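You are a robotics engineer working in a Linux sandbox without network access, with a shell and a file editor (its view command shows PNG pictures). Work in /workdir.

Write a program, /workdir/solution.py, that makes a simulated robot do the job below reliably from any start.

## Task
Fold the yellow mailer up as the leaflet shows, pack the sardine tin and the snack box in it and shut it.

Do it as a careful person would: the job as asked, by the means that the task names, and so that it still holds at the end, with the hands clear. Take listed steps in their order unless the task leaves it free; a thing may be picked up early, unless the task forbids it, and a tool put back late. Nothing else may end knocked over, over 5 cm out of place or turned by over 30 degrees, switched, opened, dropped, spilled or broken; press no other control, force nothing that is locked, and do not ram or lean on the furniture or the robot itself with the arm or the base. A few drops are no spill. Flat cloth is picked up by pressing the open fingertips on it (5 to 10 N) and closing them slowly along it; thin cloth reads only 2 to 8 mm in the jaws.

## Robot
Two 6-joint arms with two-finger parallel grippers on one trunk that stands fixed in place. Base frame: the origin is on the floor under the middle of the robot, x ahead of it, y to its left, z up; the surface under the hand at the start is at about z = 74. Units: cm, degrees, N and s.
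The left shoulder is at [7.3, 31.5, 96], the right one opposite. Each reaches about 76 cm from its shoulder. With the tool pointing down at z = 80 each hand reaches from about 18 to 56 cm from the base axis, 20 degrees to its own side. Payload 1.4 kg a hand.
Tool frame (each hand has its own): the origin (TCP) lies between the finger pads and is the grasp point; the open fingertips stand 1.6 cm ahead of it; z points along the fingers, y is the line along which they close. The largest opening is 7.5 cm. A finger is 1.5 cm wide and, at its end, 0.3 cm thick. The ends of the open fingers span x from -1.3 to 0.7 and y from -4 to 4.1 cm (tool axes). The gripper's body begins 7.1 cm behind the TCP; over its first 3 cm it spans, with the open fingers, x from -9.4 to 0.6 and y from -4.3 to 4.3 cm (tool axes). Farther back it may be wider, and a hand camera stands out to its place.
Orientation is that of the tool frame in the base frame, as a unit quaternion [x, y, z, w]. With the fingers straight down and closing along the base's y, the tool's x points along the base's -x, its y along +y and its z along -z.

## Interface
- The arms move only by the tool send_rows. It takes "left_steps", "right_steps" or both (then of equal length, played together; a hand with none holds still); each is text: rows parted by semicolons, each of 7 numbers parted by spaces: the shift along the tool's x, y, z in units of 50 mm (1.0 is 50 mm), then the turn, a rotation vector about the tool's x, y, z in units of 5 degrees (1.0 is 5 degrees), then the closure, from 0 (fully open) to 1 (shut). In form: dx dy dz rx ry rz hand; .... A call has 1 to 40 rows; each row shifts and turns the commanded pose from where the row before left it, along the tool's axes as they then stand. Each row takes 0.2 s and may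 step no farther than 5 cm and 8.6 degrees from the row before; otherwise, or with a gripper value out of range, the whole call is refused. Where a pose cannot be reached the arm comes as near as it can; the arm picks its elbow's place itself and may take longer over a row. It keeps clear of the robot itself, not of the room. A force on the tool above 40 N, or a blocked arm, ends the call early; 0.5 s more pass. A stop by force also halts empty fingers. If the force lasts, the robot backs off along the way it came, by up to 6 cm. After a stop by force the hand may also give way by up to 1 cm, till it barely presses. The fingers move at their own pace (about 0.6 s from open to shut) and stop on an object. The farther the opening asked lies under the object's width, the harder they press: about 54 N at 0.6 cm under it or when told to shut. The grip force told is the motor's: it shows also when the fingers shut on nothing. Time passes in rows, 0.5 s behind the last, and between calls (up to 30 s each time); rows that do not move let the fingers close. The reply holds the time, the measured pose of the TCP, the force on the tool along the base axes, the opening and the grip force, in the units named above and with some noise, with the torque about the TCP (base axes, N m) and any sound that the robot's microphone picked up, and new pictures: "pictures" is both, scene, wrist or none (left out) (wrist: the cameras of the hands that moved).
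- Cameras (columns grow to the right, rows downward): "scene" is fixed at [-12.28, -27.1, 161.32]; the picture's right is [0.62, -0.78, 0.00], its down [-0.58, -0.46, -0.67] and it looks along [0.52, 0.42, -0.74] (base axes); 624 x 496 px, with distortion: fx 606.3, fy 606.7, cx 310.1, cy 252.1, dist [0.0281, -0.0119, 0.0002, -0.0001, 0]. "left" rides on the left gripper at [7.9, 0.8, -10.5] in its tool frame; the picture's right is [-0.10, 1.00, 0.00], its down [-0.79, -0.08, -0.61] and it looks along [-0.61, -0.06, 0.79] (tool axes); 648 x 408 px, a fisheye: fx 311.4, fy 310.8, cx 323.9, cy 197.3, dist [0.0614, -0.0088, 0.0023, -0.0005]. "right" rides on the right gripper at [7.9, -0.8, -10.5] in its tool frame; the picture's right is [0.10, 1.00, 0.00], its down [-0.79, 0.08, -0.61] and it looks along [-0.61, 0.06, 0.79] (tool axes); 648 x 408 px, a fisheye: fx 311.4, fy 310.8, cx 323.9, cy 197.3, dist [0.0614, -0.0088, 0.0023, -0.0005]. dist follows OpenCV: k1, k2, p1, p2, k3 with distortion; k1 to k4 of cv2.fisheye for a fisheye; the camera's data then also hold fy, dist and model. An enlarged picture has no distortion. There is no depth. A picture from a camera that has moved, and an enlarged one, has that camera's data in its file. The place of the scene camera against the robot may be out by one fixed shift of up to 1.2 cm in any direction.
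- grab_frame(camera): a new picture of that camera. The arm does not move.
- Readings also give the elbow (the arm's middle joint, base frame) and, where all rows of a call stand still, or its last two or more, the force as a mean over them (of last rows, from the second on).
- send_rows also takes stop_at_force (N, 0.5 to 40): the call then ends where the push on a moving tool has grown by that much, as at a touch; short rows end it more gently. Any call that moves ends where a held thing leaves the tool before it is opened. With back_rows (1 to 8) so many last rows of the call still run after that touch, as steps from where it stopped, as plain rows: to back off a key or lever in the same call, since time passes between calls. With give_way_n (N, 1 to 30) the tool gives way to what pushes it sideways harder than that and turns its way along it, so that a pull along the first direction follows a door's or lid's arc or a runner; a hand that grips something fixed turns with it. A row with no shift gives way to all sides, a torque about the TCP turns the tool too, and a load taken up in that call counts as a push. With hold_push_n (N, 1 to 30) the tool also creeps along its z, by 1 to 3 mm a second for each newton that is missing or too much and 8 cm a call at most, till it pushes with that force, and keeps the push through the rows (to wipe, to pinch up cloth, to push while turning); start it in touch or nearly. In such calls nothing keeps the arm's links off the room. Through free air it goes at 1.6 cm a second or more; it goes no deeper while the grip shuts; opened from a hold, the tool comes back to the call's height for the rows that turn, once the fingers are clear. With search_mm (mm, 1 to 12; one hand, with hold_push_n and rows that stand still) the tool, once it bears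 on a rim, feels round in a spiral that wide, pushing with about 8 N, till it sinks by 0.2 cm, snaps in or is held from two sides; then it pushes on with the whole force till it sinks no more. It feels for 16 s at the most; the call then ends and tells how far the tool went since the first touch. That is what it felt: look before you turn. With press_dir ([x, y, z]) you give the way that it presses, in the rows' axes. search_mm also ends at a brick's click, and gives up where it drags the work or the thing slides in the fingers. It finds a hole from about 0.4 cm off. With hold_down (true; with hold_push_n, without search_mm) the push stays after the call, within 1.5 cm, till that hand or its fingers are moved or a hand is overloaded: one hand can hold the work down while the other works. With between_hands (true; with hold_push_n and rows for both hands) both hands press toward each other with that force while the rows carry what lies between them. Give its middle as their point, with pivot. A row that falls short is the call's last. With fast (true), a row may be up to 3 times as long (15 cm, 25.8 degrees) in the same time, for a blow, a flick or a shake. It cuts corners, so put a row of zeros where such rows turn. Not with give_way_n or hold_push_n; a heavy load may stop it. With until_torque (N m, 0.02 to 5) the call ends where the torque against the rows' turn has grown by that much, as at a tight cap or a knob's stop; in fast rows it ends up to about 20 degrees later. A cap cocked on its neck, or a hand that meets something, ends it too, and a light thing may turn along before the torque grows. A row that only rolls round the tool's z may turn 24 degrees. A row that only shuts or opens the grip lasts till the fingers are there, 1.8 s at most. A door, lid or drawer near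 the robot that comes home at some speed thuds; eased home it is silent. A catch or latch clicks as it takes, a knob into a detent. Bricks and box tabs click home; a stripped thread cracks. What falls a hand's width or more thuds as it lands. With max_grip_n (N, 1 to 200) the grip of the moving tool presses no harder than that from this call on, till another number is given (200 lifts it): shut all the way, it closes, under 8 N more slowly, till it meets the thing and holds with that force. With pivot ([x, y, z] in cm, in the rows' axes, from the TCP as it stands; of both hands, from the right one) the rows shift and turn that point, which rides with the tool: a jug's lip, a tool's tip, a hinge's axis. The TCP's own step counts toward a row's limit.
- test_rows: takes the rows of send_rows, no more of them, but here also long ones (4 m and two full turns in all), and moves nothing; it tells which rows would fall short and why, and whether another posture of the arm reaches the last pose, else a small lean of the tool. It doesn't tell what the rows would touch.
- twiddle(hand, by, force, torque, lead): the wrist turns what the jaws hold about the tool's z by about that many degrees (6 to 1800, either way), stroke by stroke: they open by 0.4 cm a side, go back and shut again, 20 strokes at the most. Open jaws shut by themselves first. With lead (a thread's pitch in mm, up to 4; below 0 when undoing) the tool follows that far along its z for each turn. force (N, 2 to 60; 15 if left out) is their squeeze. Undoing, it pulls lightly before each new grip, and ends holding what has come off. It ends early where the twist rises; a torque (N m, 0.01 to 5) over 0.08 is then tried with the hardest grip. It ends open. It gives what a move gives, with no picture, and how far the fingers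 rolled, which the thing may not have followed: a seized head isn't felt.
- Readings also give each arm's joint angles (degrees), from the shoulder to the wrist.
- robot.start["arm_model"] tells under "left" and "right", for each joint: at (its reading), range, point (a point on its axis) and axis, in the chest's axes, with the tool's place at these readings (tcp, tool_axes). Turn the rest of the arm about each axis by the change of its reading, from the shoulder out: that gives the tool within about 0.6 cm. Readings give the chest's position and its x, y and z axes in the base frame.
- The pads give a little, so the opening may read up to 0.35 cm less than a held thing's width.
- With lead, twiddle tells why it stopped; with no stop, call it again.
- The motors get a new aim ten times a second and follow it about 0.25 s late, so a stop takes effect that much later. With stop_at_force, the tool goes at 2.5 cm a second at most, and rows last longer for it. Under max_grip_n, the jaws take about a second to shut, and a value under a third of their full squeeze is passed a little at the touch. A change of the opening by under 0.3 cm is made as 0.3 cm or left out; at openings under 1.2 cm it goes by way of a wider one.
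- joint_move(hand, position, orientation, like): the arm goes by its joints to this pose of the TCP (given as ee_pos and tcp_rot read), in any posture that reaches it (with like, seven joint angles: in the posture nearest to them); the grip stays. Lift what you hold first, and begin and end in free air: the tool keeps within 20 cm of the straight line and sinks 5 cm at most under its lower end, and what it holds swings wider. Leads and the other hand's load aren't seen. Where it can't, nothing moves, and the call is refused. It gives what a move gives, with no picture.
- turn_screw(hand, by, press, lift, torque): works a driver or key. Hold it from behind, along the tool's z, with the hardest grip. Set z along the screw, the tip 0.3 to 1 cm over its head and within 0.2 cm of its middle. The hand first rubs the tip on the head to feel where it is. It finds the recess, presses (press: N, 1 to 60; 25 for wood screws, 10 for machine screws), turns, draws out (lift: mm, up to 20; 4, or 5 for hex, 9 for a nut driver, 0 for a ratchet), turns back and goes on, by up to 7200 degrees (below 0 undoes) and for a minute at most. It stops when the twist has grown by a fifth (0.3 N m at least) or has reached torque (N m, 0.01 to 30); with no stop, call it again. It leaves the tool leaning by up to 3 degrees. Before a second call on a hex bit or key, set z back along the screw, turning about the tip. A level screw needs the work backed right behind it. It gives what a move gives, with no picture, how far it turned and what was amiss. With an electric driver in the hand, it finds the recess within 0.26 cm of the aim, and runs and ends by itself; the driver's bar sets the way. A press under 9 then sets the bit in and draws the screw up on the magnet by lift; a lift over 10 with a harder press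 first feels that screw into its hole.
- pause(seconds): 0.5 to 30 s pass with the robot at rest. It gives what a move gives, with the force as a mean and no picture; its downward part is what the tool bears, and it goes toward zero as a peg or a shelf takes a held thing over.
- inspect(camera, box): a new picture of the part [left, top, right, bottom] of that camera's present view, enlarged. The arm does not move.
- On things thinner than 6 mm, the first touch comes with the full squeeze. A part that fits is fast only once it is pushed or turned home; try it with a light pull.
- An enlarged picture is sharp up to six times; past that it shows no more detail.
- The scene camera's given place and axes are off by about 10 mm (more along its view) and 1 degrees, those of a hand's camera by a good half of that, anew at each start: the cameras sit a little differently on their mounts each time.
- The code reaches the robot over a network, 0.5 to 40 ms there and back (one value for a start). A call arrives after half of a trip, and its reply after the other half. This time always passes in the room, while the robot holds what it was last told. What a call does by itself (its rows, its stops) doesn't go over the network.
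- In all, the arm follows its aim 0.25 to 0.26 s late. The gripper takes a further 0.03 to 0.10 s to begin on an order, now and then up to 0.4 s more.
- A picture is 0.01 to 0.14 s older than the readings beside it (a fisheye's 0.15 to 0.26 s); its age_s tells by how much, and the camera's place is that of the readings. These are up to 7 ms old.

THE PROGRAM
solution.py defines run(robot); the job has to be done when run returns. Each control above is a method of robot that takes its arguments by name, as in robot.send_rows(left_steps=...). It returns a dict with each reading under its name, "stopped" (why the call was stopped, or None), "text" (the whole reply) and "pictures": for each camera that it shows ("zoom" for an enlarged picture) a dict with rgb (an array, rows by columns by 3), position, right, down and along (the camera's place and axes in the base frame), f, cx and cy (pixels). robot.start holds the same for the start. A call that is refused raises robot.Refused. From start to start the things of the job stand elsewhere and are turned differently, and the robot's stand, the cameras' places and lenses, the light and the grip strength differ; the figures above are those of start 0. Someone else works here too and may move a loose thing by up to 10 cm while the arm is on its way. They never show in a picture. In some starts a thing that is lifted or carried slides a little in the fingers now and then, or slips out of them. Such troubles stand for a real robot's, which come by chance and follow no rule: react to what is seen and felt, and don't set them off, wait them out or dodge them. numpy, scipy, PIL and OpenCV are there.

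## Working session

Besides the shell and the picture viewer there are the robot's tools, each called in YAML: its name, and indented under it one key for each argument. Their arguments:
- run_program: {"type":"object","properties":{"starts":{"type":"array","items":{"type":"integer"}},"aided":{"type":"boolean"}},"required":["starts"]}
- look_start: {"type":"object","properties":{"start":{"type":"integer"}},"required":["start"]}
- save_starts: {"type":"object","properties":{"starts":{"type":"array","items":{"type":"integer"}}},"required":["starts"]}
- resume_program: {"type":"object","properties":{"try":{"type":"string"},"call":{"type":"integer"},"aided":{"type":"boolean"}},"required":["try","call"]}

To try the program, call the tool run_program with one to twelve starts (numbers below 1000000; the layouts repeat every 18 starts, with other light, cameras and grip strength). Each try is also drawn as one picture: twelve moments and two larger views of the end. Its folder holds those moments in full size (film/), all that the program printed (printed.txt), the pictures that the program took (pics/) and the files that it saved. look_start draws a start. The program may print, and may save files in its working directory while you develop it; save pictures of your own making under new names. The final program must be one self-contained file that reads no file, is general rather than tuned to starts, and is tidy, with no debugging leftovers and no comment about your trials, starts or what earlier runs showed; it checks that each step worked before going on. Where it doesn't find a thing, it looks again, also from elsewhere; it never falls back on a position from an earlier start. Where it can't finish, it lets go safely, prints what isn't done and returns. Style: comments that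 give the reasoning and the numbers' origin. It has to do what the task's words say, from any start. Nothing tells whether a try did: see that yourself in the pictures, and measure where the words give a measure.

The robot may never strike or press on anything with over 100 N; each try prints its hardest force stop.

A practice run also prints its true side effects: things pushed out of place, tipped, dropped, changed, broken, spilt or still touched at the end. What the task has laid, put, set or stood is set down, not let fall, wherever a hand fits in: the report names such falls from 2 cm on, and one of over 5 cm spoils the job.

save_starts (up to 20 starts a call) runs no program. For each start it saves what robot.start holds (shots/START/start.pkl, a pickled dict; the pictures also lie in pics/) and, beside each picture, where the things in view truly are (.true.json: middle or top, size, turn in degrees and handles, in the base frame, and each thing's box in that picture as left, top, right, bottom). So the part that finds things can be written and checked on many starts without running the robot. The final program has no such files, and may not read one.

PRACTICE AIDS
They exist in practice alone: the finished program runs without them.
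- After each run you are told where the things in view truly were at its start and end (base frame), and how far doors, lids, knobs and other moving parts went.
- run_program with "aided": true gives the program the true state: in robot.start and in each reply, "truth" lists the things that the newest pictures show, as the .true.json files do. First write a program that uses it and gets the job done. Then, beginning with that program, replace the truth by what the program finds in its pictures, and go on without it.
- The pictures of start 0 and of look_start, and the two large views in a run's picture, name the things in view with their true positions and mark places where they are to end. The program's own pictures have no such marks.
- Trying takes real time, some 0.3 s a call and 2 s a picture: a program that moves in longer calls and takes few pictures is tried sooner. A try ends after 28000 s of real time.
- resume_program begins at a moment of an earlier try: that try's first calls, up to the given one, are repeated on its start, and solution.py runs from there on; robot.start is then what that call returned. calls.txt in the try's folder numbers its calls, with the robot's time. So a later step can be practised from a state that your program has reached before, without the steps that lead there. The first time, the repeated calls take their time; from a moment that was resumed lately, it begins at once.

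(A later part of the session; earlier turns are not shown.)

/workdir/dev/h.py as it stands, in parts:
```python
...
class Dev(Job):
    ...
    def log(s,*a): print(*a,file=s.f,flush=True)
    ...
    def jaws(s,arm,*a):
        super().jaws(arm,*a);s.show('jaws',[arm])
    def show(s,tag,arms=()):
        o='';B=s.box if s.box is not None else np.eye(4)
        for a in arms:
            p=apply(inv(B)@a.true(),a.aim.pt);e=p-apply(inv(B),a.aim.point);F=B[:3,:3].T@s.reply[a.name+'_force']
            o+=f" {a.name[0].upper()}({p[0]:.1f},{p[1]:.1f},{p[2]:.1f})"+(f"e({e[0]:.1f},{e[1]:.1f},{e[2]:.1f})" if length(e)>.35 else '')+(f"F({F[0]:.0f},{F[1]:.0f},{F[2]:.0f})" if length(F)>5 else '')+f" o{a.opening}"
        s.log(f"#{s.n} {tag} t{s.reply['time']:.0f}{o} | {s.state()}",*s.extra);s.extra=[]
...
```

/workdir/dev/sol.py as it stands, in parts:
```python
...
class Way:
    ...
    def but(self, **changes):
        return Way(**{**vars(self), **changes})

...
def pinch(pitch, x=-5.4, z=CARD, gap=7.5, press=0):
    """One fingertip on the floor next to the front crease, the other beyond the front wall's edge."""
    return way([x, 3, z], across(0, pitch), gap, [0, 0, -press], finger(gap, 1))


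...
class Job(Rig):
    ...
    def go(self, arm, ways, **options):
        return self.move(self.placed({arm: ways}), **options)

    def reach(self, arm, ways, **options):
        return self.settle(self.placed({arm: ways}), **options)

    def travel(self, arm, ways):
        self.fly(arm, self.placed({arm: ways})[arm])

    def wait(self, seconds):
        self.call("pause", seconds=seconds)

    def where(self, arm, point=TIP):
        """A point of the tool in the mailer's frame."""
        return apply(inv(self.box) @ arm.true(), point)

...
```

```bash
cd /workdir && ls runs | tail -20 && cat dev/sm && cat dev/lg && cat dev/h.py | head -120
```

```text
087_start42
087_start43
087_start45
087_start52
087_start57
088_start100
088_start101
088_start102
088_start103
088_start104
088_start105
089_start103
089_start105
090_start40
091_start106
091_start107
091_start108
091_start109
091_start110
091_start111
#!/bin/bash
# summary: only notable lines.  sm try start...
t=$1;shift
for s in "$@"; do echo "== $s"; /workdir/dev/lg $t $s | grep -v '^#\|^SAVED' | python3 -c "
import sys,re
for l in sys.stdin:
    m=re.match(r'  MEASURE err\((.*?),(.*?),(.*?)\)',l)
    if m and 'REJ' not in l:
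        e=[abs(float(x)) for x in m.groups()];A=[(float(a),float(b)) for a,b in re.findall(r'>(-?[\d.]+)/(-?[\d.]+)',l)]
        if max(e[:2])<.6 and e[2]<2.2 and all(abs(a-b)<4 or min(a,b)>78 and abs(a-b)<9 for a,b in A): continue
    print(l.rstrip()[:150])
"; done
#!/bin/bash
# lg try start [from-call [to-call]]
f=$(ls -d /workdir/runs/$(printf %03d $((10#$1)))_start$2)/log.txt
awk -v a=${3:-0} -v b=${4:-99999} '/^#/{n=substr($1,2)+0} n>=a&&n<=b' $f | grep -vE '^#[0-9]+ (survey|rest):' | grep -vE '^\s+(~|\^|File "solution|try:)' | cut -c1-${W:-190}
"""harness: logging, truth, save/resume"""
import sol,pickle,sys,time,os
from sol import *
np.set_printoptions(suppress=True,precision=2,linewidth=220)
AB={'front wall':'FW','back wall':'BW','lid':'L','tuck flap':'T'}
for s_ in('left','right'):
    for n_,k_ in(('front ear','FE'),('back ear','BE'),('outer wall','O'),('wall top','P'),('inner wall','I'),('lid wing','W')): AB[f'{s_} {n_}']=s_[0]+k_
class Dev(Job):
    quiet=False
    def __init__(s,robot,load=None):
        s.f=open('log.txt','w');s.n=0;s.truth={};s.now={};s.note(robot.start);s.start=int(os.getcwd().split('start')[-1])
        if load:
            s.robot,s.reply,s.clicks=robot,robot.start,0
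            vars(s).update(pickle.load(open(f'/workdir/runs/{load[0]:03d}_start{s.start}/{load[1]}.state','rb')));s.note(robot.start)
            if isinstance(s.locked,bool): s.locked=[s.right]*s.locked+[s.left]*(load[1]>10)
            for a in s.arms: a.update(robot.start);a.sure=getattr(a,'sure',True)
        else: super().__init__(robot)
    def save(s,name):
        pickle.dump({k:v for k,v in {**vars(s),'views':[]}.items() if k not in('robot','reply','f','start')},open(f'{name}.state','wb'));s.log('SAVED',name,s.n)
    def run(s,first=0,last=99):
        for i,(name,f,*a) in enumerate(s.steps()):
            if first<=i<=last:
                s.save(i)
                if not s.attempt(name,f,*a): s.log('GAVE UP',name);break
                if 'pack' in name: s.log('SHOWN',round(s.shown))
        else: s.save(min(last,i)+1);s.log('DONE')
        if last==99:
            for a in s.arms: s.withdraw(a)
            s.look_from_scene();s.log('END',' '.join(f"{AB.get(n,n)}{t['now']:.0f}" for n,t in sorted(s.truth.items()) if 'now' in t and abs(t['now']-90)>2.5),'t',round(s.reply['time']))
    def attempt(s,name,f,*a):
        def g(*a):
            try: f(*a)
            except Trouble as e:
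                import traceback;s.log('TROUBLE',name,'|',str(e)[:110],[f'{t.name}:{t.lineno}' for t in traceback.extract_tb(e.__traceback__)[1:3]]);raise
        return super().attempt(name,g,*a)
    def log(s,*a): print(*a,file=s.f,flush=True)
    def note(s,r):
        if 'truth' in r: s.now={t['name'].replace('yellow mailer ',''):t for t in r['truth']};s.truth.update(s.now)
    def call(s,control,**k):
        r=super().call(control,**k);s.n+=1;s.note(r)
        if control=='joint_move': s.log('  JOINT',s.n,k['hand'],r['time'],(np.array(k['position'])-r[k['hand']+'_ee_pos']).round(2))
        x=[l for l in r['text'].split('\n') if l and not l.startswith(('time','left_','right_','chest','left joints','right joints','stops so far','stopped in','picture','taken','left:','right:','scene:','zoom:'))]
        s.extra=getattr(s,'extra',[])+([r['stopped']] if r.get('stopped') else [])+[l[:150] for l in x];return r
    def truebox(s):
        t=s.truth['yellow mailer'];return s.gauge@flat(*t['centre'][:2],t['yaw']+90)
    def state(s):
        o=' '.join(f"{AB.get(n,n)}{t['now']:.0f}" for n,t in sorted(s.now.items()) if 'now' in t and abs(t['now'])>1.5 and not(n[0] in'lr' and n!='lid' and abs(t['now']-90)<2.6))
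        t=s.now.get('yellow mailer')
        if t and s.box is not None:
            D=inv(s.box)@s.truebox();o+=f" dM({D[0,3]:.1f},{D[1,3]:.1f},{heading(D):.0f})"+(f"t{t['tilt']}" if t['tilt'] else '')
        for n in('sardine tin','snack box'):
            if n in s.now:
                c=np.array(s.now[n]['centre']);k='_'+n
                if length(c-getattr(s,k,c*0))>1: o+=f" {n[:3]}{c.round(1).tolist()},{s.now[n]['yaw']:.0f}";setattr(s,k,c)
        return o
    def move(s,plan,*a,**k):
        try: return super().move(plan,*a,**k)
        finally:
            f=sys._getframe(1)
            while f.f_code.co_name in('go','fly','travel','move','settle','jaws','reach'): f=f.f_back
            if f.f_code.co_name!='look': s.show(f'{f.f_code.co_name}:{f.f_lineno}',plan)
    def jaws(s,arm,*a):
        super().jaws(arm,*a);s.show('jaws',[arm])
    def show(s,tag,arms=()):
        o='';B=s.box if s.box is not None else np.eye(4)
        for a in arms:
            p=apply(inv(B)@a.true(),a.aim.pt);e=p-apply(inv(B),a.aim.point);F=B[:3,:3].T@s.reply[a.name+'_force']
            o+=f" {a.name[0].upper()}({p[0]:.1f},{p[1]:.1f},{p[2]:.1f})"+(f"e({e[0]:.1f},{e[1]:.1f},{e[2]:.1f})" if length(e)>.35 else '')+(f"F({F[0]:.0f},{F[1]:.0f},{F[2]:.0f})" if length(F)>5 else '')+f" o{a.opening}"
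        s.log(f"#{s.n} {tag} t{s.reply['time']:.0f}{o} | {s.state()}",*s.extra);s.extra=[]
    def look(s,arm):
        v=super().look(arm);pickle.dump(dict(lens=v.lens,camera=v.camera,box=s.box,truth=s.truth,q=arm.q,angles=s.angles,gauge=s.gauge,tag=sys._getframe(1).f_code.co_name),open(f'v{s.n:03d}_{arm.name[0]}.pkl','wb'));return v
    def snap(s,name,c=(0,0,3),half=25):
        v=s.look_from_scene();p=apply(s.box,c);u=v.project(p);k=half*v.lens['f']/length(p-v.camera[:3,3])
        r=s.call('inspect',camera='scene',box=[int(b) for b in(max(0,u[0]-k),max(0,u[1]-k*.8),min(624,u[0]+k),min(496,u[1]+k*.8))]);cv2.imwrite(f's{s.n:03d}_{name}.png',r['pictures']['zoom']['rgb'][:,:,::-1])
    def cam(s,arm,name):
        v=s.look(arm);cv2.imwrite(f's{s.n:03d}_{name}.png',v.lens['rgb'][:,:,::-1]);return v
    def trueangles(s):
        M={'front wall':'front','back wall':'back','lid':'lid','tuck flap':'tuck'}
        for a in('left','right'):
            for n,k in(('front ear',)*2,('back ear',)*2,('outer wall','outer'),('wall top','top'),('inner wall','inner'),('lid wing','wing')): M[f'{a} {n}']=f'{a} {k}'
        return {M[n]:t['now'] for n,t in s.truth.items() if n in M}
    cheat=False;gauge=np.eye(4)
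    def measure(s,view,loose):
        b0=s.box;A0=dict(s.angles);r=super().measure(view,loose)
        if 'yellow mailer' not in s.truth: return r
        T=s.trueangles();D=inv(s.truebox())@s.box;D0=inv(s.truebox())@b0
        s.log(f"  MEASURE err({D[0,3]:.2f},{D[1,3]:.2f},{heading(D):.1f}) prior({D0[0,3]:.1f},{D0[1,3]:.1f},{heading(D0):.0f})",*[f"{n} {A0[n]:.0f}>{s.angles[n]:.1f}/{T.get(n,-99):.1f}" for n in loose],s.fit.count,round(s.fit.share,2),'' if r else 'REJECTED')
        if s.cheat:
            if length(D[:2,3])>.8 or abs(heading(D))>3: s.box=s.truebox();s.log('  CHEAT box')
            for n in loose:
                if n in T and abs(T[n]-s.angles[n])>4: s.angles[n]=T[n];s.log('  CHEAT',n)
        return r
    def survey(s,v):
        t=time.process_time();super().survey(v);s.gauge=np.eye(4);D=inv(s.truebox())@s.box if s.truth else np.eye(4)
        s.log('SURVEY',[sum(v.arm is a and bool(v.blank) for v in s.views) for a in s.arms],'rms',calibrate.rms.round(2),'err',D[:2,3],round(heading(D),1),'cpu',round(time.process_time()-t))
        if s.truth: s.gauge=s.box@inv(s.truebox())@s.gauge
    def measure_room(s):
        super().measure_room();s.log('ROOM',{k:int(v) for k,v in s.room.items()});pickle.dump(([(v.lens,v.camera) for v in s.views],s.box,s.items,s.truth,s.free),open('room.pkl','wb'))
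```

```bash
cd /workdir && for s in 106 107 108 109 110 111; do echo "== $s"; dev/lg 91 $s | grep -E 'raise_front_wall|TROUBLE' | grep -vE 'L\([-0-9.]+,[-0-9.]+,(8|9|5|1|0\.8)[.0-9]*\) o7' | cut -c1-170 | head -24; done
```

```text
== 106
#188 raise_front_wall:1155 t249 L(-5.4,3.0,8.3)F(1,10,0) o7.5 |  dM(0.1,-0.2,-0)
#190 raise_front_wall:1156 t250 L(-5.4,2.8,0.9) o7.5 |  dM(0.1,-0.2,-0)
#192 raise_front_wall:1157 t253 L(-5.2,3.8,0.2)e(0.2,0.8,-0.1)F(5,4,26) o7.5 |  dM(0.1,-0.2,-0)
#195 raise_front_wall:1161 t262 L(-4.9,3.3,-0.5)e(0.7,0.3,-0.8)F(-1,5,19) o2.97 |  dM(-0.2,-0.2,-0)
#197 raise_front_wall:1164 t269 L(-5.4,3.3,1.0)F(-1,-6,-3) o7.48 |  dM(-0.3,-0.3,1)
#204 raise_front_wall:1155 t281 L(-5.4,3.1,8.0)F(0,10,-0) o7.48 |  dM(-0.0,-0.1,1)
#206 raise_front_wall:1157 t284 L(-5.3,3.7,0.2)e(0.1,0.7,-0.1)F(2,1,27) o7.48 |  dM(-0.0,-0.1,1)
#209 raise_front_wall:1161 t295 L(-5.0,3.0,-0.8)e(0.6,0.0,-1.1)F(1,-4,13) o2.38 | FW4 dM(-0.2,-0.2,1)
#211 raise_front_wall:1164 t302 L(-5.3,3.2,0.7) o7.46 | FW4 dM(-0.2,-0.2,1)
#218 raise_front_wall:1155 t314 L(-5.4,3.0,8.1)F(1,8,-1) o7.46 | FW4 dM(-0.0,-0.1,1)
#219 raise_front_wall:1156 t315 L(-5.4,3.2,1.1)F(2,5,2) o7.46 | FW4 dM(-0.0,-0.1,1)
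#221 raise_front_wall:1157 t318 L(-5.3,3.6,0.1)e(0.1,0.6,-0.2)F(2,-1,28) o7.41 | FW4 dM(-0.0,-0.1,1)
#224 raise_front_wall:1161 t327 L(-9.0,3.2,1.9) o6.16 | FW8 dM(-0.0,-0.1,1) stopped in row 12 (left hand): the force on the tool passed its limit at 40 N (the readings ar
TROUBLE raise the front wall | stopped in row 12 (left hand): the force on the tool passed its limit at 40 N (the readings are from after the ['raise_front_wall:1161', 'g
#233 raise_front_wall:1155 t342 L(-5.3,3.0,8.1)F(1,10,0) o7.46 | FW8 dM(-0.0,-0.0,1)
#234 raise_front_wall:1156 t343 L(-5.3,3.1,1.2)F(1,9,2) o7.46 | FW8 dM(-0.0,-0.0,1)
#235 raise_front_wall:1156 t344 L(-5.3,2.9,0.7)F(-2,-8,-3) o7.46 | FW8 dM(-0.0,-0.0,1)
#236 raise_front_wall:1156 t344 L(-5.4,3.1,0.7) o7.46 | FW8 dM(-0.0,-0.0,1)
#237 raise_front_wall:1157 t346 L(-5.2,3.8,0.2)e(0.2,0.8,-0.1)F(3,0,26) o7.48 | FW8 dM(-0.0,-0.0,1)
#240 raise_front_wall:1161 t357 L(-6.2,3.2,0.5)e(-0.8,0.2,0.2)F(-3,2,15) o5.85 | FW57 dM(-0.0,-0.2,1)
#242 raise_front_wall:1164 t364 L(-5.5,3.3,0.8)e(-0.1,0.3,0.0)F(-1,-6,-3) o7.46 | FW26 dM(-0.0,-0.2,1)
#243 raise_front_wall:1165 t365 L(-5.4,3.1,9.2)F(-1,-6,-1) o7.46 | FW26 dM(-0.0,-0.2,1)
#249 raise_front_wall:1155 t376 L(-5.5,3.1,8.0)F(1,9,0) o7.46 | FW26 dM(0.1,-0.2,1)
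#250 raise_front_wall:1156 t378 L(-5.5,3.0,0.8)F(-0,-7,-0) o7.46 | FW26 dM(0.1,-0.2,1)
== 107
#197 raise_front_wall:1155 t259 L(-5.5,2.8,7.9) o7.5 |  dM(0.1,-0.0,-0)
#198 raise_front_wall:1156 t260 L(-5.5,2.9,0.9)F(2,8,2) o7.5 |  dM(0.1,-0.0,-0)
#201 raise_front_wall:1157 t263 L(-5.4,3.7,0.2)e(0.0,0.7,-0.1)F(-0,2,28) o7.47 |  dM(0.1,-0.0,-0)
#204 raise_front_wall:1161 t272 L(-5.4,3.4,-0.2)e(0.3,0.4,-0.5)F(-1,3,19) o4.26 | FW2 dM(-0.1,-0.1,-0)
#206 raise_front_wall:1164 t278 L(-5.3,3.2,1.1)e(0.1,0.2,0.3) o7.47 | FW2 dM(-0.2,-0.1,-0)
#207 raise_front_wall:1165 t280 L(-5.4,3.0,9.1)F(0,8,-1) o7.47 | FW2 dM(-0.2,-0.1,-0)
#213 raise_front_wall:1155 t291 L(-5.6,2.8,7.8)e(-0.2,-0.2,-0.2)F(1,7,-0) o7.47 | FW2 dM(0.1,0.0,-0)
#214 raise_front_wall:1156 t292 L(-5.5,2.9,0.9)F(1,9,2) o7.47 | FW2 dM(0.1,0.0,-0)
#215 raise_front_wall:1156 t293 L(-5.5,2.9,0.7) o7.47 | FW2 dM(0.1,0.0,-0)
#216 raise_front_wall:1156 t294 L(-5.5,3.1,0.7) o7.47 | FW2 dM(0.1,0.0,-0)
#217 raise_front_wall:1157 t295 L(-5.3,3.7,0.2)e(0.1,0.7,-0.1)F(2,-1,27) o7.44 | FW2 dM(0.1,0.0,-0)
#220 raise_front_wall:1161 t306 L(-4.8,3.1,-1.0)e(0.9,0.1,-1.3)F(1,-4,11) o2.01 | FW4 dM(-0.1,-0.1,1)
#222 raise_front_wall:1164 t313 L(-5.2,3.6,0.9)e(0.2,0.6,0.1) o7.5 | FW4 dM(-0.1,-0.0,1)
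#229 raise_front_wall:1155 t325 L(-5.5,3.0,8.1)F(1,9,-0) o7.5 | FW4 dM(0.1,-0.0,1)
#230 raise_front_wall:1156 t326 L(-5.4,3.0,0.9) o7.5 | FW4 dM(0.1,-0.0,1)
#231 raise_front_wall:1157 t328 L(-5.4,3.6,0.2)e(-0.0,0.6,-0.1)F(2,-0,29) o7.44 | FW4 dM(0.1,-0.0,1)
#234 raise_front_wall:1161 t337 L(-5.6,3.4,-0.1)e(0.1,0.4,-0.4)F(-2,6,22) o4.83 | FW5 dM(0.0,-0.1,1)
#236 raise_front_wall:1164 t343 L(-5.5,3.2,0.8)F(0,5,-0) o7.44 | FW4 dM(-0.2,-0.2,1)
#243 raise_front_wall:1155 t355 L(-5.5,3.0,7.7)F(-0,9,0) o7.44 | FW4 dM(0.1,0.0,0)
#246 raise_front_wall:1156 t358 L(-5.4,3.0,0.9) o7.44 | FW4 dM(0.1,0.0,0)
#247 raise_front_wall:1157 t360 L(-5.5,3.6,0.2)e(-0.1,0.6,-0.1)F(1,2,27) o7.47 | FW4 dM(0.1,0.0,0)
#250 raise_front_wall:1161 t370 L(-6.3,3.1,0.4)e(-0.5,0.1,0.1)F(-4,6,18) o5.94 | FW50 dM(0.0,0.1,0)
#252 raise_front_wall:1164 t377 L(-5.4,3.3,1.0)e(0.0,0.3,0.2) o7.47 | FW20 dM(0.3,-0.1,-1)
#259 raise_front_wall:1155 t389 L(-5.6,3.1,8.1)F(1,7,-1) o7.47 | FW20 dM(0.0,-0.1,-0)
== 108
#187 raise_front_wall:1155 t250 L(-5.5,3.1,8.0)F(1,8,0) o7.51 |  dM(0.1,-0.1,-0)
#188 raise_front_wall:1156 t251 L(-5.3,3.0,1.0)F(2,7,1) o7.51 |  dM(0.1,-0.1,-0)
#189 raise_front_wall:1157 t253 L(-5.3,3.6,0.2)e(0.1,0.6,-0.1)F(3,2,28) o7.45 |  dM(0.1,-0.1,-0)
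#192 raise_front_wall:1161 t262 L(-5.6,3.3,-0.0)e(0.1,0.3,-0.3)F(-0,-2,20) o4.93 | FW9 dM(0.0,-0.2,-0)
#194 raise_front_wall:1164 t269 L(-5.5,3.4,0.7)e(-0.1,0.4,-0.1) o7.51 | FW9 dM(-0.2,-0.3,-0)
#195 raise_front_wall:1165 t270 L(-5.4,3.0,9.0)F(1,-5,1) o7.51 | FW9 dM(-0.2,-0.3,-0)
#201 raise_front_wall:1155 t281 L(-5.4,3.0,8.0)F(1,8,0) o7.51 | FW9 dM(0.1,-0.2,-0)
#202 raise_front_wall:1156 t283 L(-5.4,3.0,1.0)F(3,7,2) o7.51 | FW9 dM(0.1,-0.2,-0)
#203 raise_front_wall:1157 t284 L(-5.4,3.4,0.1)e(-0.0,0.4,-0.2)F(1,-1,28) o7.48 | FW9 dM(0.1,-0.2,-0)
#206 raise_front_wall:1161 t295 L(-6.5,2.9,0.5)e(-0.7,-0.1,0.2)F(-2,-1,17) o5.81 | FW58 dM(-0.1,-0.2,-0)
#208 raise_front_wall:1164 t302 L(-5.3,3.3,1.0)e(0.1,0.3,0.2) o7.51 | FW24 dM(0.1,-0.3,-0)
#215 raise_front_wall:1155 t314 L(-5.5,3.2,8.0)F(1,7,-0) o7.51 | FW24 dM(0.1,-0.1,-0)
#216 raise_front_wall:1156 t316 L(-5.5,3.0,1.0)F(2,6,0) o7.51 | FW24 dM(0.1,-0.1,-0)
#217 raise_front_wall:1157 t317 L(-5.3,3.6,0.2)e(0.1,0.6,-0.1)F(1,-1,28) o7.45 | FW24 dM(0.1,-0.1,-0)
#220 raise_front_wall:1161 t328 L(-6.0,3.3,0.1)e(0.3,0.3,-0.2)F(-5,0,19) o2.24 | FW109 dM(-0.4,-0.2,-0)
#222 raise_front_wall:1164 t335 L(-5.1,3.4,0.6)e(0.3,0.4,-0.2)F(-2,-5,-2) o7.45 | FW63 dM(-0.4,-0.2,-0)
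== 109
#193 raise_front_wall:1155 t252 L(-5.4,2.7,7.9) o7.5 |  dM(0.1,-0.1,-0)
#194 raise_front_wall:1156 t253 L(-5.4,2.8,0.9) o7.5 |  dM(0.1,-0.1,-0)
#195 raise_front_wall:1156 t254 L(-5.4,2.9,1.0)F(-2,-6,-2) o7.5 |  dM(0.1,-0.1,-0)
#196 raise_front_wall:1157 t256 L(-5.3,3.5,0.3)e(0.1,0.5,-0.0)F(3,1,29) o7.5 |  dM(0.1,-0.1,-0)
#199 raise_front_wall:1161 t265 L(-8.9,3.2,2.2) o6.06 | FW10 dM(-0.0,-0.2,-0) stopped in row 11 (left hand): the force on the tool passed its limit at 40 N (the readings 
TROUBLE raise the front wall | stopped in row 11 (left hand): the force on the tool passed its limit at 40 N (the readings are from after the ['raise_front_wall:1161', 'g
#208 raise_front_wall:1155 t281 L(-5.6,3.1,7.9) o7.46 | FW10 dM(-0.0,-0.2,-0)
#210 raise_front_wall:1157 t284 L(-5.4,3.6,0.3)e(-0.0,0.6,-0.0)F(3,1,28) o7.42 | FW10 dM(-0.0,-0.2,-0)
#213 raise_front_wall:1161 t293 L(-9.0,3.3,2.1) o6.17 | FW14 dM(-0.0,-0.2,-0) stopped in row 12 (left hand): the force on the tool passed its limit at 40 N (the readings 
TROUBLE raise the front wall | stopped in row 12 (left hand): the force on the tool passed its limit at 40 N (the readings are from after the ['raise_front_wall:1161', 'g
#222 raise_front_wall:1155 t309 L(-5.5,3.1,7.7)e(-0.1,0.1,-0.3)F(1,8,-2) o7.46 | FW14 dM(-0.0,-0.2,-0)
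#223 raise_front_wall:1156 t310 L(-5.5,2.8,0.8)F(-2,-7,0) o7.46 | FW14 dM(-0.0,-0.2,-0)
#224 raise_front_wall:1156 t311 L(-5.4,2.8,0.7)e(-0.0,-0.2,-0.3) o7.46 | FW14 dM(-0.0,-0.2,-0)
#225 raise_front_wall:1156 t311 L(-5.3,3.2,0.9)F(1,7,1) o7.46 | FW14 dM(-0.0,-0.2,-0)
#226 raise_front_wall:1157 t313 L(-5.3,3.7,0.3)e(0.1,0.7,0.0)F(4,1,26) o7.43 | FW14 dM(-0.0,-0.2,-0)
#229 raise_front_wall:1161 t324 L(-6.2,3.2,0.5)e(-0.6,0.2,0.2)F(-1,-4,14) o5.76 | FW62 dM(0.0,-0.2,-0)
#231 raise_front_wall:1164 t331 L(-5.4,3.3,1.3)e(-0.0,0.3,0.5)F(-1,-6,-2) o7.49 | FW28 dM(0.3,-0.2,-0)
#232 raise_front_wall:1165 t332 L(-5.2,2.7,8.9)e(0.2,-0.3,-0.1) o7.49 | FW28 dM(0.3,-0.2,-0)
#238 raise_front_wall:1155 t344 L(-5.7,3.2,8.0)e(-0.3,0.2,-0.0)F(2,8,-0) o7.49 | FW28 dM(0.0,-0.2,-0)
#239 raise_front_wall:1156 t345 L(-5.4,2.8,1.0)F(2,6,1) o7.49 | FW28 dM(0.0,-0.2,-0)
#240 raise_front_wall:1156 t345 L(-5.4,3.0,0.7) o7.49 | FW28 dM(0.0,-0.2,-0)
#242 raise_front_wall:1157 t348 L(-5.3,3.7,0.3)e(0.1,0.7,0.0)F(4,3,25) o7.46 | FW28 dM(0.0,-0.2,-0)
#245 raise_front_wall:1161 t359 L(-5.4,3.2,-0.5)e(0.7,0.2,-0.8)F(1,-2,15) o2.03 | FW115 dM(-0.6,-0.2,-0)
#247 raise_front_wall:1164 t366 L(-5.3,3.4,1.1)e(0.1,0.4,0.3) o7.46 | FW65 dM(-0.5,-0.2,-0)
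== 110
#203 raise_front_wall:1155 t270 L(-5.3,3.1,8.3)F(1,8,0) o7.51 |  dM(0.2,-0.0,0)
#204 raise_front_wall:1156 t271 L(-5.4,3.0,1.1)F(1,6,2) o7.51 |  dM(0.2,-0.0,0)
#205 raise_front_wall:1157 t273 L(-5.3,3.6,0.2)e(0.1,0.6,-0.1)F(3,4,27) o7.45 |  dM(0.2,-0.0,0)
#208 raise_front_wall:1161 t282 L(-6.0,3.2,0.2)e(-0.3,0.2,-0.1)F(-0,-3,21) o5.51 | FW8 dM(-0.0,-0.1,0)
#211 raise_front_wall:1165 t289 L(-5.1,2.9,8.8)e(0.3,-0.1,-0.2)F(-2,-7,-0) o7.51 | FW8 dM(-0.2,-0.1,1)
#217 raise_front_wall:1155 t300 L(-5.3,3.1,8.0)F(1,9,-0) o7.51 | FW8 dM(0.2,-0.1,1)
#218 raise_front_wall:1156 t302 L(-5.4,2.8,1.0)F(3,7,0) o7.51 | FW8 dM(0.2,-0.1,1)
#220 raise_front_wall:1157 t304 L(-5.3,3.6,0.3)e(0.1,0.6,-0.0)F(2,2,29) o7.45 | FW8 dM(0.2,-0.1,1)
#223 raise_front_wall:1161 t315 L(-6.4,3.1,0.6)e(-0.7,0.1,0.3)F(-3,1,15) o5.83 | FW57 dM(0.1,-0.1,1)
#225 raise_front_wall:1164 t322 L(-5.2,3.3,1.0)e(0.2,0.3,0.2) o7.51 | FW26 dM(0.1,-0.1,1)
#232 raise_front_wall:1155 t334 L(-5.3,3.0,8.0)F(1,9,-0) o7.51 | FW26 dM(0.1,-0.1,1)
#235 raise_front_wall:1156 t336 L(-5.4,3.1,0.9) o7.51 | FW26 dM(0.1,-0.1,1)
#236 raise_front_wall:1157 t338 L(-5.3,3.6,0.3)e(0.1,0.6,-0.0)F(2,3,28) o7.47 | FW26 dM(0.1,-0.1,1)
#239 raise_front_wall:1161 t349 L(-5.4,3.2,-0.4)e(0.5,0.2,-0.7)F(-1,-0,14) o1.96 | FW114 dM(-0.4,-0.2,1)
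#241 raise_front_wall:1164 t356 L(-5.3,3.4,0.9)e(0.1,0.4,0.1) o7.51 | FW65 dM(-0.4,-0.2,1)
== 111
#173 raise_front_wall:1155 t222 L(-5.3,2.8,8.2)F(0,5,-1) o7.49 |  dM(0.1,0.1,-0)
#177 raise_front_wall:1157 t227 L(-5.3,3.4,0.0)e(0.1,0.4,-0.3)F(3,3,26) o7.46 |  dM(0.1,0.1,-0)
#180 raise_front_wall:1161 t237 L(-4.6,3.2,-0.7)e(0.9,0.2,-1.0)F(2,-4,17) o2.78 |  dM(-0.1,0.0,-0)
#182 raise_front_wall:1164 t243 L(-5.4,3.5,0.7)e(0.0,0.5,-0.1) o7.49 |  dM(-0.1,0.0,-0)
#190 raise_front_wall:1156 t257 L(-5.2,3.2,0.9)F(2,5,2) o7.49 |  dM(0.2,-0.0,-0)
#192 raise_front_wall:1157 t259 L(-5.4,3.4,-0.0)e(0.0,0.4,-0.3)F(3,5,27) o7.46 |  dM(0.2,-0.0,-0)
#195 raise_front_wall:1161 t269 L(-5.2,3.2,-0.4)e(0.5,0.2,-0.7)F(3,3,18) o4.29 | FW8 dM(0.3,-0.1,-0)
#197 raise_front_wall:1164 t275 L(-5.4,3.3,0.9) o7.49 | FW8 dM(0.2,-0.1,-0)
#204 raise_front_wall:1155 t288 L(-5.2,3.0,8.1)F(1,7,0) o7.49 | FW8 dM(0.2,-0.0,-1)
#205 raise_front_wall:1156 t289 L(-5.1,3.1,0.8)e(0.3,0.1,-0.2) o7.49 | FW8 dM(0.2,-0.0,-1)
#206 raise_front_wall:1156 t290 L(-5.3,3.1,0.9) o7.49 | FW8 dM(0.2,-0.0,-1)
#207 raise_front_wall:1156 t290 L(-5.3,3.0,0.9) o7.49 | FW8 dM(0.2,-0.0,-1)
#208 raise_front_wall:1157 t292 L(-5.5,3.4,0.0)e(-0.1,0.4,-0.3)F(2,-0,26) o7.46 | FW8 dM(0.2,-0.0,-1)
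#211 raise_front_wall:1161 t303 L(-6.0,3.2,0.2)F(-2,2,17) o5.82 | FW53 dM(0.4,-0.2,-1)
#214 raise_front_wall:1165 t311 L(-5.1,2.9,9.3)e(0.3,-0.1,0.3)F(0,9,-1) o7.49 | FW23 dM(0.4,-0.2,-1)
#220 raise_front_wall:1155 t322 L(-5.2,2.8,7.9)F(1,8,-0) o7.49 | FW23 dM(0.2,-0.1,-1)
#223 raise_front_wall:1156 t325 L(-5.2,3.1,0.8)F(1,6,1) o7.49 | FW23 dM(0.2,-0.1,-1)
#224 raise_front_wall:1157 t327 L(-5.4,3.3,0.0)e(0.0,0.3,-0.3)F(3,1,27) o7.49 | FW23 dM(0.2,-0.1,-1)
#227 raise_front_wall:1161 t337 L(-6.3,3.0,0.3)F(0,-5,15) o5.06 | FW76 dM(-0.1,-0.1,-1)
#229 raise_front_wall:1164 t344 L(-5.4,3.3,0.6)e(-0.0,0.3,-0.2)F(0,-4,-3) o7.46 | FW40 dM(-0.0,-0.2,0)
#230 raise_front_wall:1165 t345 L(-5.3,2.9,9.1)F(-0,7,-0) o7.46 | FW40 dM(-0.0,-0.2,0)
#237 raise_front_wall:1156 t358 L(-5.2,3.0,0.9)F(-1,-6,-1) o7.46 | FW40 dM(0.2,0.0,0)
#238 raise_front_wall:1156 t358 L(-5.3,3.1,0.9) o7.46 | FW40 dM(0.2,0.0,0)
#239 raise_front_wall:1156 t359 L(-5.4,3.1,0.9) o7.46 | FW40 dM(0.2,0.0,0)
```

```bash
cd /workdir && cat dev/exp.py dev/stub.py dev/build.sh; grep SAVED runs/091_start109/log.txt | head -8; dev/lg 91 109 190 216 | cut -c1-260; grep -n "passed its limit" -r runs/091_start109/calls.txt | head; sed -n 195,201p runs/091_start109/calls.txt | cut -c1-400
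```

```text
from h import *
def run(robot):
    Dev(robot).run()
import sys,importlib,traceback
sys.path.insert(0,'/workdir/dev')
def run(robot):
    for m in('sol','h','exp'): sys.modules.pop(m,None)
    import exp
    try: exp.run(robot)
    except Exception: open('log.txt','a').write(traceback.format_exc()[-900:])
#!/bin/bash
cat /workdir/src/p*.py > /workdir/dev/sol.py
SAVED 0 0
SAVED 1 41
SAVED 2 62
SAVED 3 108
SAVED 4 188
SAVED 5 253
SAVED 6 321
SAVED 7 345
#193 raise_front_wall:1155 t252 L(-5.4,2.7,7.9) o7.5 |  dM(0.1,-0.1,-0)
#194 raise_front_wall:1156 t253 L(-5.4,2.8,0.9) o7.5 |  dM(0.1,-0.1,-0)
#195 raise_front_wall:1156 t254 L(-5.4,2.9,1.0)F(-2,-6,-2) o7.5 |  dM(0.1,-0.1,-0)
#196 raise_front_wall:1157 t256 L(-5.3,3.5,0.3)e(0.1,0.5,-0.0)F(3,1,29) o7.5 |  dM(0.1,-0.1,-0)
#198 jaws t262 L(-5.3,3.6,0.3)e(0.1,0.6,0.0)F(1,-1,28) o6.8 |  dM(-0.1,-0.2,-0)
#199 raise_front_wall:1161 t265 L(-8.9,3.2,2.2) o6.06 | FW10 dM(-0.0,-0.2,-0) stopped in row 11 (left hand): the force on the tool passed its limit at 40 N (the readings are from after the s
TROUBLE raise the front wall | stopped in row 11 (left hand): the force on the tool passed its limit at 40 N (the readings are from after the ['raise_front_wall:1161', 'go:928']
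#200 jaws t266 L(-9.0,2.9,2.3) o7.45 | FW10 dM(0.1,-0.2,-0)
#201 withdraw:1669 t269 L(-3.2,2.6,16.3)e(0.2,-0.3,-0.6) o7.46 | FW10 dM(0.1,-0.2,-0)
  JOINT 203 left 272.0 [0.04 0.14 0.07]
#204 locate:1026 t274 R(-10.0,-2.9,20.0)e(-0.4,-0.1,-0.2) o7.5 | FW10 dM(0.1,-0.2,-0)
  MEASURE err(0.01,0.17,0.2) prior(-0.1,0.2,0) front 1>8.1/9.5 183 0.98 
#208 raise_front_wall:1155 t281 L(-5.6,3.1,7.9) o7.46 | FW10 dM(-0.0,-0.2,-0)
#209 raise_front_wall:1156 t282 L(-5.3,3.0,1.0) o7.46 | FW10 dM(-0.0,-0.2,-0)
#210 raise_front_wall:1157 t284 L(-5.4,3.6,0.3)e(-0.0,0.6,-0.0)F(3,1,28) o7.42 | FW10 dM(-0.0,-0.2,-0)
#212 jaws t290 L(-5.3,3.6,0.3)e(0.1,0.6,0.0)F(1,-0,29) o6.65 | FW10 dM(-0.2,-0.2,-0)
#213 raise_front_wall:1161 t293 L(-9.0,3.3,2.1) o6.17 | FW14 dM(-0.0,-0.2,-0) stopped in row 12 (left hand): the force on the tool passed its limit at 40 N (the readings are from after the s
TROUBLE raise the front wall | stopped in row 12 (left hand): the force on the tool passed its limit at 40 N (the readings are from after the ['raise_front_wall:1161', 'go:928']
#214 jaws t294 L(-8.9,3.0,2.1) o7.46 | FW14 dM(0.1,-0.2,-0)
#215 withdraw:1669 t297 L(-3.6,2.8,16.2)e(0.3,-0.2,-0.8) o7.46 | FW14 dM(0.1,-0.2,-0)
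  JOINT 217 left 300.0 [-0.02 -0.05  0.03]
195 253.6 s send_rows
196 255.5 s send_rows
197 261.1 s send_rows
198 261.8 s send_rows
199 265.1 s send_rows
200 265.9 s send_rows
201 268.6 s send_rows
```

```bash
cd /workdir && cat > dev/exp.py <<'E'
from h import *
class X(Dev):
    def probe(s):
        arm=s.left
        s.travel(arm,pinch(10,z=8));s.reach(arm,pinch(-4.5,z=1));s.go(arm,pinch(-4.5,press=25),step=0.1);s.jaws(arm,2,12)
        gap=arm.opening;x=s.where(arm,pinch(0,gap=gap).pt)[0]
        for tip in range(0,49,4):
            s.go(arm,pinch(tip,x,gap=gap,press=25-(tip+4.5)/52.5*9.6).but(gap=2),turn=3)
            s.log('   F',tip,s.reply['left_force'],s.reply['left_moment'],np.round(arm.q))
def run(robot):
    d=X(robot,load=(91,4))
    try: d.probe()
    except Trouble as e: d.log('T',e)
E
dev/build.sh
```

```text
(no output)
```

resume_program:
  try: "091_start109"
  call: 188
  aided: true

```text
start 109: the program ran to its end; ended at 270 s after 19 calls; force stops 0; side effects: mailer is still touched; picture: runs/092_start109/film.png
truly, at the start (base frame, cm): yellow mailer middle [32.8, -5.6, 74.1], turned -96.0 degrees; sardine tin middle [54.8, 18.3, 75.0], turned -156.0 degrees; yellow mailer inside top [33.2, -5.7, 74.3], turned -96.0 degrees; snack box middle [62.7, -32.1, 75.0], turned -28.0 degrees; tomato paste can middle [45.2, 52.0, 78.3], turned -83.0 degrees; saltine stack middle [45.2, 43.2, 78.3], turned -83.0 degrees; saltine stack middle [54.0, 52.0, 78.3], turned -97.0 degrees; salsa jar middle [54.0, 43.2, 78.0], turned -97.0 degrees; drying sachet pack middle [49.2, -56.0, 79.2], turned -83.0 degrees; crossbar middle [45.2, -75.0, 75.2], turned -90.0 degrees; salsa jar middle [62.8, 52.0, 78.0], turned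 -83.0 degrees; tomato paste can middle [62.8, 43.2, 78.3], turned -97.0 degrees; storage caddy middle [51.2, 69.5, 77.0], turned -90.0 degrees; bag clip pack middle [57.2, -53.5, 79.2], turned -86.0 degrees; yellow mailer right inner wall middle [30.5, -25.9, 74.1], turned to 0.0 degrees (shut 90.0, open 0.0); yellow mailer left inner wall middle [35.1, 14.7, 74.1], turned to 0.0 degrees (shut 90.0, open 0.0)
truly, at the end (base frame, cm): yellow mailer middle [38.1, -1.1, 74.2], turned -44.0 degrees; sardine tin middle [32.8, 47.2, 75.0], turned 180.0 degrees; yellow mailer inside top [38.4, -0.8, 74.3], turned -44.0 degrees; snack box middle [33.5, 58.0, 75.0], turned 0.0 degrees; yellow mailer front wall middle [31.7, -7.7, 74.7], turned to 9.7 degrees (shut 90.0, open 0.0); yellow mailer left front ear middle [22.6, 1.2, 74.7], turned to 0.0 degrees (shut 90.0, open 0.0); yellow mailer left outer wall middle [28.4, 8.3, 74.2], turned to 0.1 degrees (shut 90.0, open 0.0); yellow mailer back wall middle [44.5, 5.6, 74.2], turned to -0.0 degrees (shut 90.0, open 0.0); yellow mailer left wall top middle [25.8, 10.7, 74.2], turned to 0.1 degrees (shut 90.0, open 0.0); yellow mailer right front ear middle [40.9, -16.5, 74.7], turned to 0.0 degrees (shut 90.0, open 0.0); yellow mailer right outer wall middle [47.8, -10.4, 74.2], turned to 0.1 degrees (shut 90.0, open 0.0); yellow mailer left back ear middle [35.3, 14.4, 74.2], turned to 0.0 degrees (shut 90.0, open 0.0); yellow mailer left inner wall middle [23.4, 13.1, 74.2], turned to -0.0 degrees (shut 90.0, open 0.0); yellow mailer right wall top middle [50.3, -12.9, 74.2], turned to 0.1 degrees (shut 90.0, open 0.0); yellow mailer right back ear middle [53.6, -3.3, 74.2], turned to 0.0 degrees (shut 90.0, open 0.0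); yellow mailer right inner wall middle [52.8, -15.2, 74.2], turned to 0.0 degrees (shut 90.0, open 0.0)
truly, parts that move: yellow mailer right inner wall turns from 90 (shut) to 0 (open) degrees: 0 at the start, 0 to 0 on the way, 0 at the end; yellow mailer left inner wall turns from 90 (shut) to 0 (open) degrees: 0 at the start, 0 to 0 on the way, -0 at the end; yellow mailer right wall top turns from 90 (shut) to 0 (open) degrees: 0 at the start, 0 to 0.1 on the way, 0.1 at the end; yellow mailer right outer wall turns from 90 (shut) to 0 (open) degrees: 0 at the start, 0 to 0.1 on the way, 0.1 at the end; yellow mailer right back ear turns from 90 (shut) to 0 (open) degrees: 0 at the start, 0 to 0 on the way, 0 at the end; yellow mailer right front ear turns from 90 (shut) to 0 (open) degrees: -0 at the start, -0 to -0 on the way, 0 at the end; yellow mailer right lid wing turns from 90 (shut) to 0 (open) degrees: 0 at the start, 0 to 0 on the way, 0 at the end; yellow mailer left wall top turns from 90 (shut) to 0 (open) degrees: 0 at the start, 0 to 0.1 on the way, 0.1 at the end
```

```bash
cd /workdir && cut -c1-200 runs/092_start109/log.txt
```

```text
#189 probe:5 t245 L(-5.4,2.9,7.9)F(2,8,0) o7.5 |  dM(-0.0,0.0,-0)
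#190 probe:5 t246 L(-5.4,2.9,0.8)F(2,6,1) o7.5 |  dM(-0.0,0.0,-0)
#191 probe:5 t247 L(-5.4,2.9,0.9)F(3,8,2) o7.5 |  dM(-0.0,0.0,-0)
#192 probe:5 t249 L(-5.3,3.5,0.3)e(0.1,0.5,-0.0)F(2,4,28) o7.46 |  dM(-0.0,0.0,-0)
#194 jaws t255 L(-5.3,3.4,0.3)e(0.1,0.4,-0.0)F(1,0,29) o6.82 |  dM(-0.2,-0.1,-0)
#195 probe:8 t256 L(-5.4,3.4,0.3)e(0.3,0.4,-0.0)F(-2,-3,25) o6.82 | FW2 dM(-0.2,-0.1,-0)
   F 0 [0.7, -2.9, 24.7] [0.8, -0.59, 0.08] [-56.  58.  70.  53.   1. -10.]
#196 probe:8 t257 L(-5.5,3.4,0.2)e(0.1,0.4,-0.1)F(-2,0,25) o6.8 | FW6 dM(-0.2,-0.1,-0)
   F 4 [-1.6, -1.2, 24.7] [0.79, -0.64, 0.08] [-55.  56.  72.  51.  -2.  -9.]
#197 probe:8 t258 L(-5.5,3.4,0.3)e(0.1,0.4,-0.0)F(-1,1,23) o6.78 | FW10 dM(-0.2,-0.1,-0)
   F 8 [-1.2, -0.4, 23.2] [0.76, -0.6, 0.13] [-53.  56.  72.  51.  -6.  -8.]
#198 probe:8 t259 L(-5.6,3.3,0.3)F(-2,-0,24) o6.76 | FW14 dM(-0.2,-0.1,-0)
   F 12 [-1.3, -1.6, 23.7] [0.74, -0.62, 0.09] [-52.  56.  73.  50.  -9.  -6.]
#199 probe:8 t260 L(-5.7,3.3,0.3)F(-2,-1,22) o6.74 | FW19 dM(-0.2,-0.1,-0)
   F 16 [-0.8, -2.1, 21.9] [0.66, -0.54, 0.14] [-50.  55.  74.  50. -13.  -5.]
#200 probe:8 t261 L(-5.7,3.3,0.3)F(-3,-2,22) o6.71 | FW23 dM(-0.2,-0.1,-0)
   F 20 [-0.6, -3.1, 21.7] [0.61, -0.52, 0.2] [-48.  55.  74.  50. -17.  -3.]
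#201 probe:8 t262 L(-5.9,3.3,0.3)e(-0.2,0.3,0.0)F(-1,0,22) o6.55 | FW27 dM(-0.2,-0.1,-0)
   F 24 [-1.2, -0.9, 22.0] [0.6, -0.5, 0.12] [-47.  55.  75.  49. -21.  -2.]
#202 probe:8 t265 L(-4.8,3.1,-0.5)e(0.8,0.1,-0.8)F(1,-3,18) o2.57 | FW10 dM(-0.1,-0.1,-0)
   F 28 [3.2, -1.5, 17.7] [0.09, 0.05, 0.19] [-44.  57.  74.  49. -24.   2.]
#203 probe:8 t267 L(-4.6,3.1,-0.7)e(1.0,0.1,-1.0)F(0,1,16) o1.85 | FW10 dM(-0.1,-0.1,-0)
   F 32 [-0.6, 0.7, 15.8] [0.09, 0.04, 0.02] [-43.  58.  73.  50. -27.   4.]
#204 probe:8 t268 L(-4.6,3.0,-0.8)e(1.0,0.0,-1.1)F(0,-4,15) o1.84 | FW10 dM(-0.1,-0.1,-0)
   F 36 [3.4, -2.9, 15.3] [0.19, 0.04, 0.05] [-41.  59.  73.  50. -31.   6.]
#205 probe:8 t269 L(-4.7,2.9,-0.9)e(0.9,-0.1,-1.2)F(0,0,16) o1.82 | FW10 dM(-0.1,-0.1,-0)
   F 40 [0.0, 0.1, 15.6] [0.07, -0.01, -0.01] [-40.  60.  72.  51. -35.   8.]
#206 probe:8 t270 L(-4.7,2.9,-1.0)e(0.9,-0.1,-1.3)F(0,0,15) o1.82 | FW10 dM(-0.1,-0.1,-0)
   F 44 [-0.1, 0.1, 15.4] [0.11, 0.06, 0.07] [-39.  62.  70.  53. -38.  10.]
#207 probe:8 t270 L(-4.9,2.9,-1.0)e(0.8,-0.1,-1.3)F(-1,1,13) o1.82 | FW10 dM(-0.1,-0.1,-0)
   F 48 [-1.5, 0.6, 12.8] [-0.03, 0.04, 0.03] [-38.  64.  68.  55. -42.  12.]
```

```bash
cd /workdir && for s in 106 107 111; do grep 'SAVED 4' runs/091_start$s/log.txt; done; cat > dev/exp.py <<'E'
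from h import *
GRIP=17
class X(Dev):
    def probe(s,tip):
        arm=s.left
        s.travel(arm,pinch(10,z=8));s.reach(arm,pinch(-4.5,z=1));s.go(arm,pinch(-4.5,press=25),step=0.1);s.jaws(arm,2,GRIP)
        gap=arm.opening;x=s.where(arm,pinch(0,gap=gap).pt)[0]
        s.go(arm,pinch(tip,x,gap=gap,press=25-tip/5).but(gap=2),turn=3)
        s.wait(4);s.show('wait',[arm])
        s.go(arm, [pinch(0, x, press=10), pinch(0, z=0.8)], max_grip_n=200)
        s.travel(arm, [pinch(3, z=5), pinch(10, z=9)])
def run(robot):
    d=X(robot,load=(91,4))
    try:
        for tip in (28,48,48): d.probe(tip)
    except Trouble as e: d.log('T',e)
E
dev/build.sh
```

```text
SAVED 4 183
SAVED 4 192
SAVED 4 168
```

resume_program:
  try: "091_start109"
  call: 188
  aided: true

```text
start 109: the program ran to its end; ended at 318 s after 36 calls; force stops 0; side effects: none; picture: runs/093_start109/film.png
truly, at the start (base frame, cm): yellow mailer middle [32.8, -5.6, 74.1], turned -96.0 degrees; sardine tin middle [54.8, 18.3, 75.0], turned -156.0 degrees; yellow mailer inside top [33.2, -5.7, 74.3], turned -96.0 degrees; snack box middle [62.7, -32.1, 75.0], turned -28.0 degrees; tomato paste can middle [45.2, 52.0, 78.3], turned -83.0 degrees; saltine stack middle [45.2, 43.2, 78.3], turned -83.0 degrees; saltine stack middle [54.0, 52.0, 78.3], turned -97.0 degrees; salsa jar middle [54.0, 43.2, 78.0], turned -97.0 degrees; drying sachet pack middle [49.2, -56.0, 79.2], turned -83.0 degrees; crossbar middle [45.2, -75.0, 75.2], turned -90.0 degrees; salsa jar middle [62.8, 52.0, 78.0], turned -83.0 degrees; tomato paste can middle [62.8, 43.2, 78.3], turned -97.0 degrees; storage caddy middle [51.2, 69.5, 77.0], turned -90.0 degrees; bag clip pack middle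 [57.2, -53.5, 79.2], turned -86.0 degrees; yellow mailer right inner wall middle [30.5, -25.9, 74.1], turned to 0.0 degrees (shut 90.0, open 0.0); yellow mailer left inner wall middle [35.1, 14.7, 74.1], turned to 0.0 degrees (shut 90.0, open 0.0)
truly, at the end (base frame, cm): yellow mailer middle [37.5, -1.5, 74.2], turned -44.0 degrees; sardine tin middle [32.8, 47.2, 75.0], turned 180.0 degrees; yellow mailer inside top [37.8, -1.2, 74.3], turned -44.0 degrees; snack box middle [33.5, 58.0, 75.0], turned 0.0 degrees; yellow mailer front wall middle [32.4, -6.9, 77.0], turned to 65.5 degrees (shut 90.0, open 0.0); yellow mailer left front ear middle [23.2, 1.9, 76.9], turned to 0.0 degrees (shut 90.0, open 0.0); yellow mailer left outer wall middle [27.7, 7.8, 74.2], turned to 0.1 degrees (shut 90.0, open 0.0); yellow mailer right front ear middle [41.7, -15.6, 76.9], turned to 0.0 degrees (shut 90.0, open 0.0); yellow mailer left wall top middle [25.2, 10.2, 74.2], turned to 0.1 degrees (shut 90.0, open 0.0); yellow mailer back wall middle [44.0, 5.3, 74.2], turned to -0.0 degrees (shut 90.0, open 0.0); yellow mailer right outer wall middle [47.3, -10.8, 74.2], turned to 0.1 degrees (shut 90.0, open 0.0); yellow mailer left inner wall middle [22.7, 12.6, 74.2], turned to -0.0 degrees (shut 90.0, open 0.0); yellow mailer left back ear middle [34.6, 13.9, 74.2], turned to 0.0 degrees (shut 90.0, open 0.0); yellow mailer right wall top middle [49.9, -13.2, 74.2], turned to 0.1 degrees (shut 90.0, open 0.0); yellow mailer right back ear middle [53.1, -3.6, 74.2], turned to 0.1 degrees (shut 90.0, open 0.0); yellow mailer right inner wall middle [52.3, -15.5, 74.2], turned to 0.0 degrees (shut 90.0, open 0.0)
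truly, parts that move: yellow mailer right inner wall turns from 90 (shut) to 0 (open) degrees: 0 at the start, 0 to 0 on the way, 0 at the end; yellow mailer left inner wall turns from 90 (shut) to 0 (open) degrees: 0 at the start, 0 to 0 on the way, -0 at the end; yellow mailer left lid wing turns from 90 (shut) to 0 (open) degrees: 0 at the start, 0 to 0 on the way, 0 at the end; yellow mailer left back ear turns from 90 (shut) to 0 (open) degrees: 0 at the start, 0 to 0 on the way, 0 at the end; yellow mailer right front ear turns from 90 (shut) to 0 (open) degrees: 0 at the start, 0 to 0 on the way, 0 at the end; yellow mailer left wall top turns from 90 (shut) to 0 (open) degrees: 0.1 at the start, 0.1 to 0.1 on the way, 0.1 at the end; yellow mailer left outer wall turns from 90 (shut) to 0 (open) degrees: -0 at the start, -0 to 0.2 on the way, 0.1 at the end; yellow mailer front wall turns from 90 (shut) to 0 (open) degrees: 0 at the start, 0 to 115 on the way, 65.5 at the end
```

```bash
cd /workdir && grep -E 'jaws|probe:8|wait|^T' runs/093_start109/log.txt | cut -c1-200
```

```text
#195 jaws t256 L(-5.2,3.6,0.3)e(0.2,0.6,0.0)F(2,2,26) o6.92 |  dM(-0.1,0.0,-0)
#196 probe:8 t259 L(-5.5,3.4,-0.0)e(0.0,0.4,-0.3)F(0,-2,21) o4.8 | FW9 dM(-0.0,-0.1,-0)
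#197 wait t264 L(-4.5,3.3,-0.7)e(1.0,0.3,-1.0)F(2,0,18) o1.82 | FW9 dM(-0.1,-0.1,-0)
#204 jaws t277 L(-5.2,3.5,0.3)e(0.2,0.5,-0.0)F(3,-1,28) o6.96 | FW9 dM(-0.3,-0.1,-0)
#205 probe:8 t281 L(-6.2,3.1,0.4)e(-0.7,0.1,0.1)F(-5,5,18) o5.84 | FW56 dM(-0.0,-0.1,-0)
#206 wait t286 L(-6.2,3.1,0.5)e(-0.7,0.1,0.2)F(-2,2,17) o5.84 | FW56 dM(-0.0,-0.1,-0)
#218 jaws t303 L(-3.9,3.4,0.7)e(1.5,0.4,0.4)F(3,-2,27) o2.11 | FW63 dM(-0.8,-0.2,-0)
#220 probe:8 t309 L(-7.1,3.4,0.8)e(-0.5,0.4,0.5)F(-4,10,22) o2.04 | FW114 dM(-0.8,0.0,-0) stopped in row 9 (left hand): the held thing left the tool; the commanded pose is now the measured one
#220 probe:8 t309 L(-7.1,3.4,0.8)e(-0.5,0.4,0.5)F(-4,10,22) o2.04 | FW114 dM(-0.8,0.0,-0)
#221 wait t313 L(-7.1,3.4,0.8)e(-0.5,0.4,0.5)F(-4,3,21) o1.99 | FW115 dM(-0.8,0.0,-0)
```

```bash
cd /workdir && sed -i 's/for tip in (28,48,48)/for tip in (24,48)/' dev/exp.py && dev/build.sh
```

```text
(no output)
```

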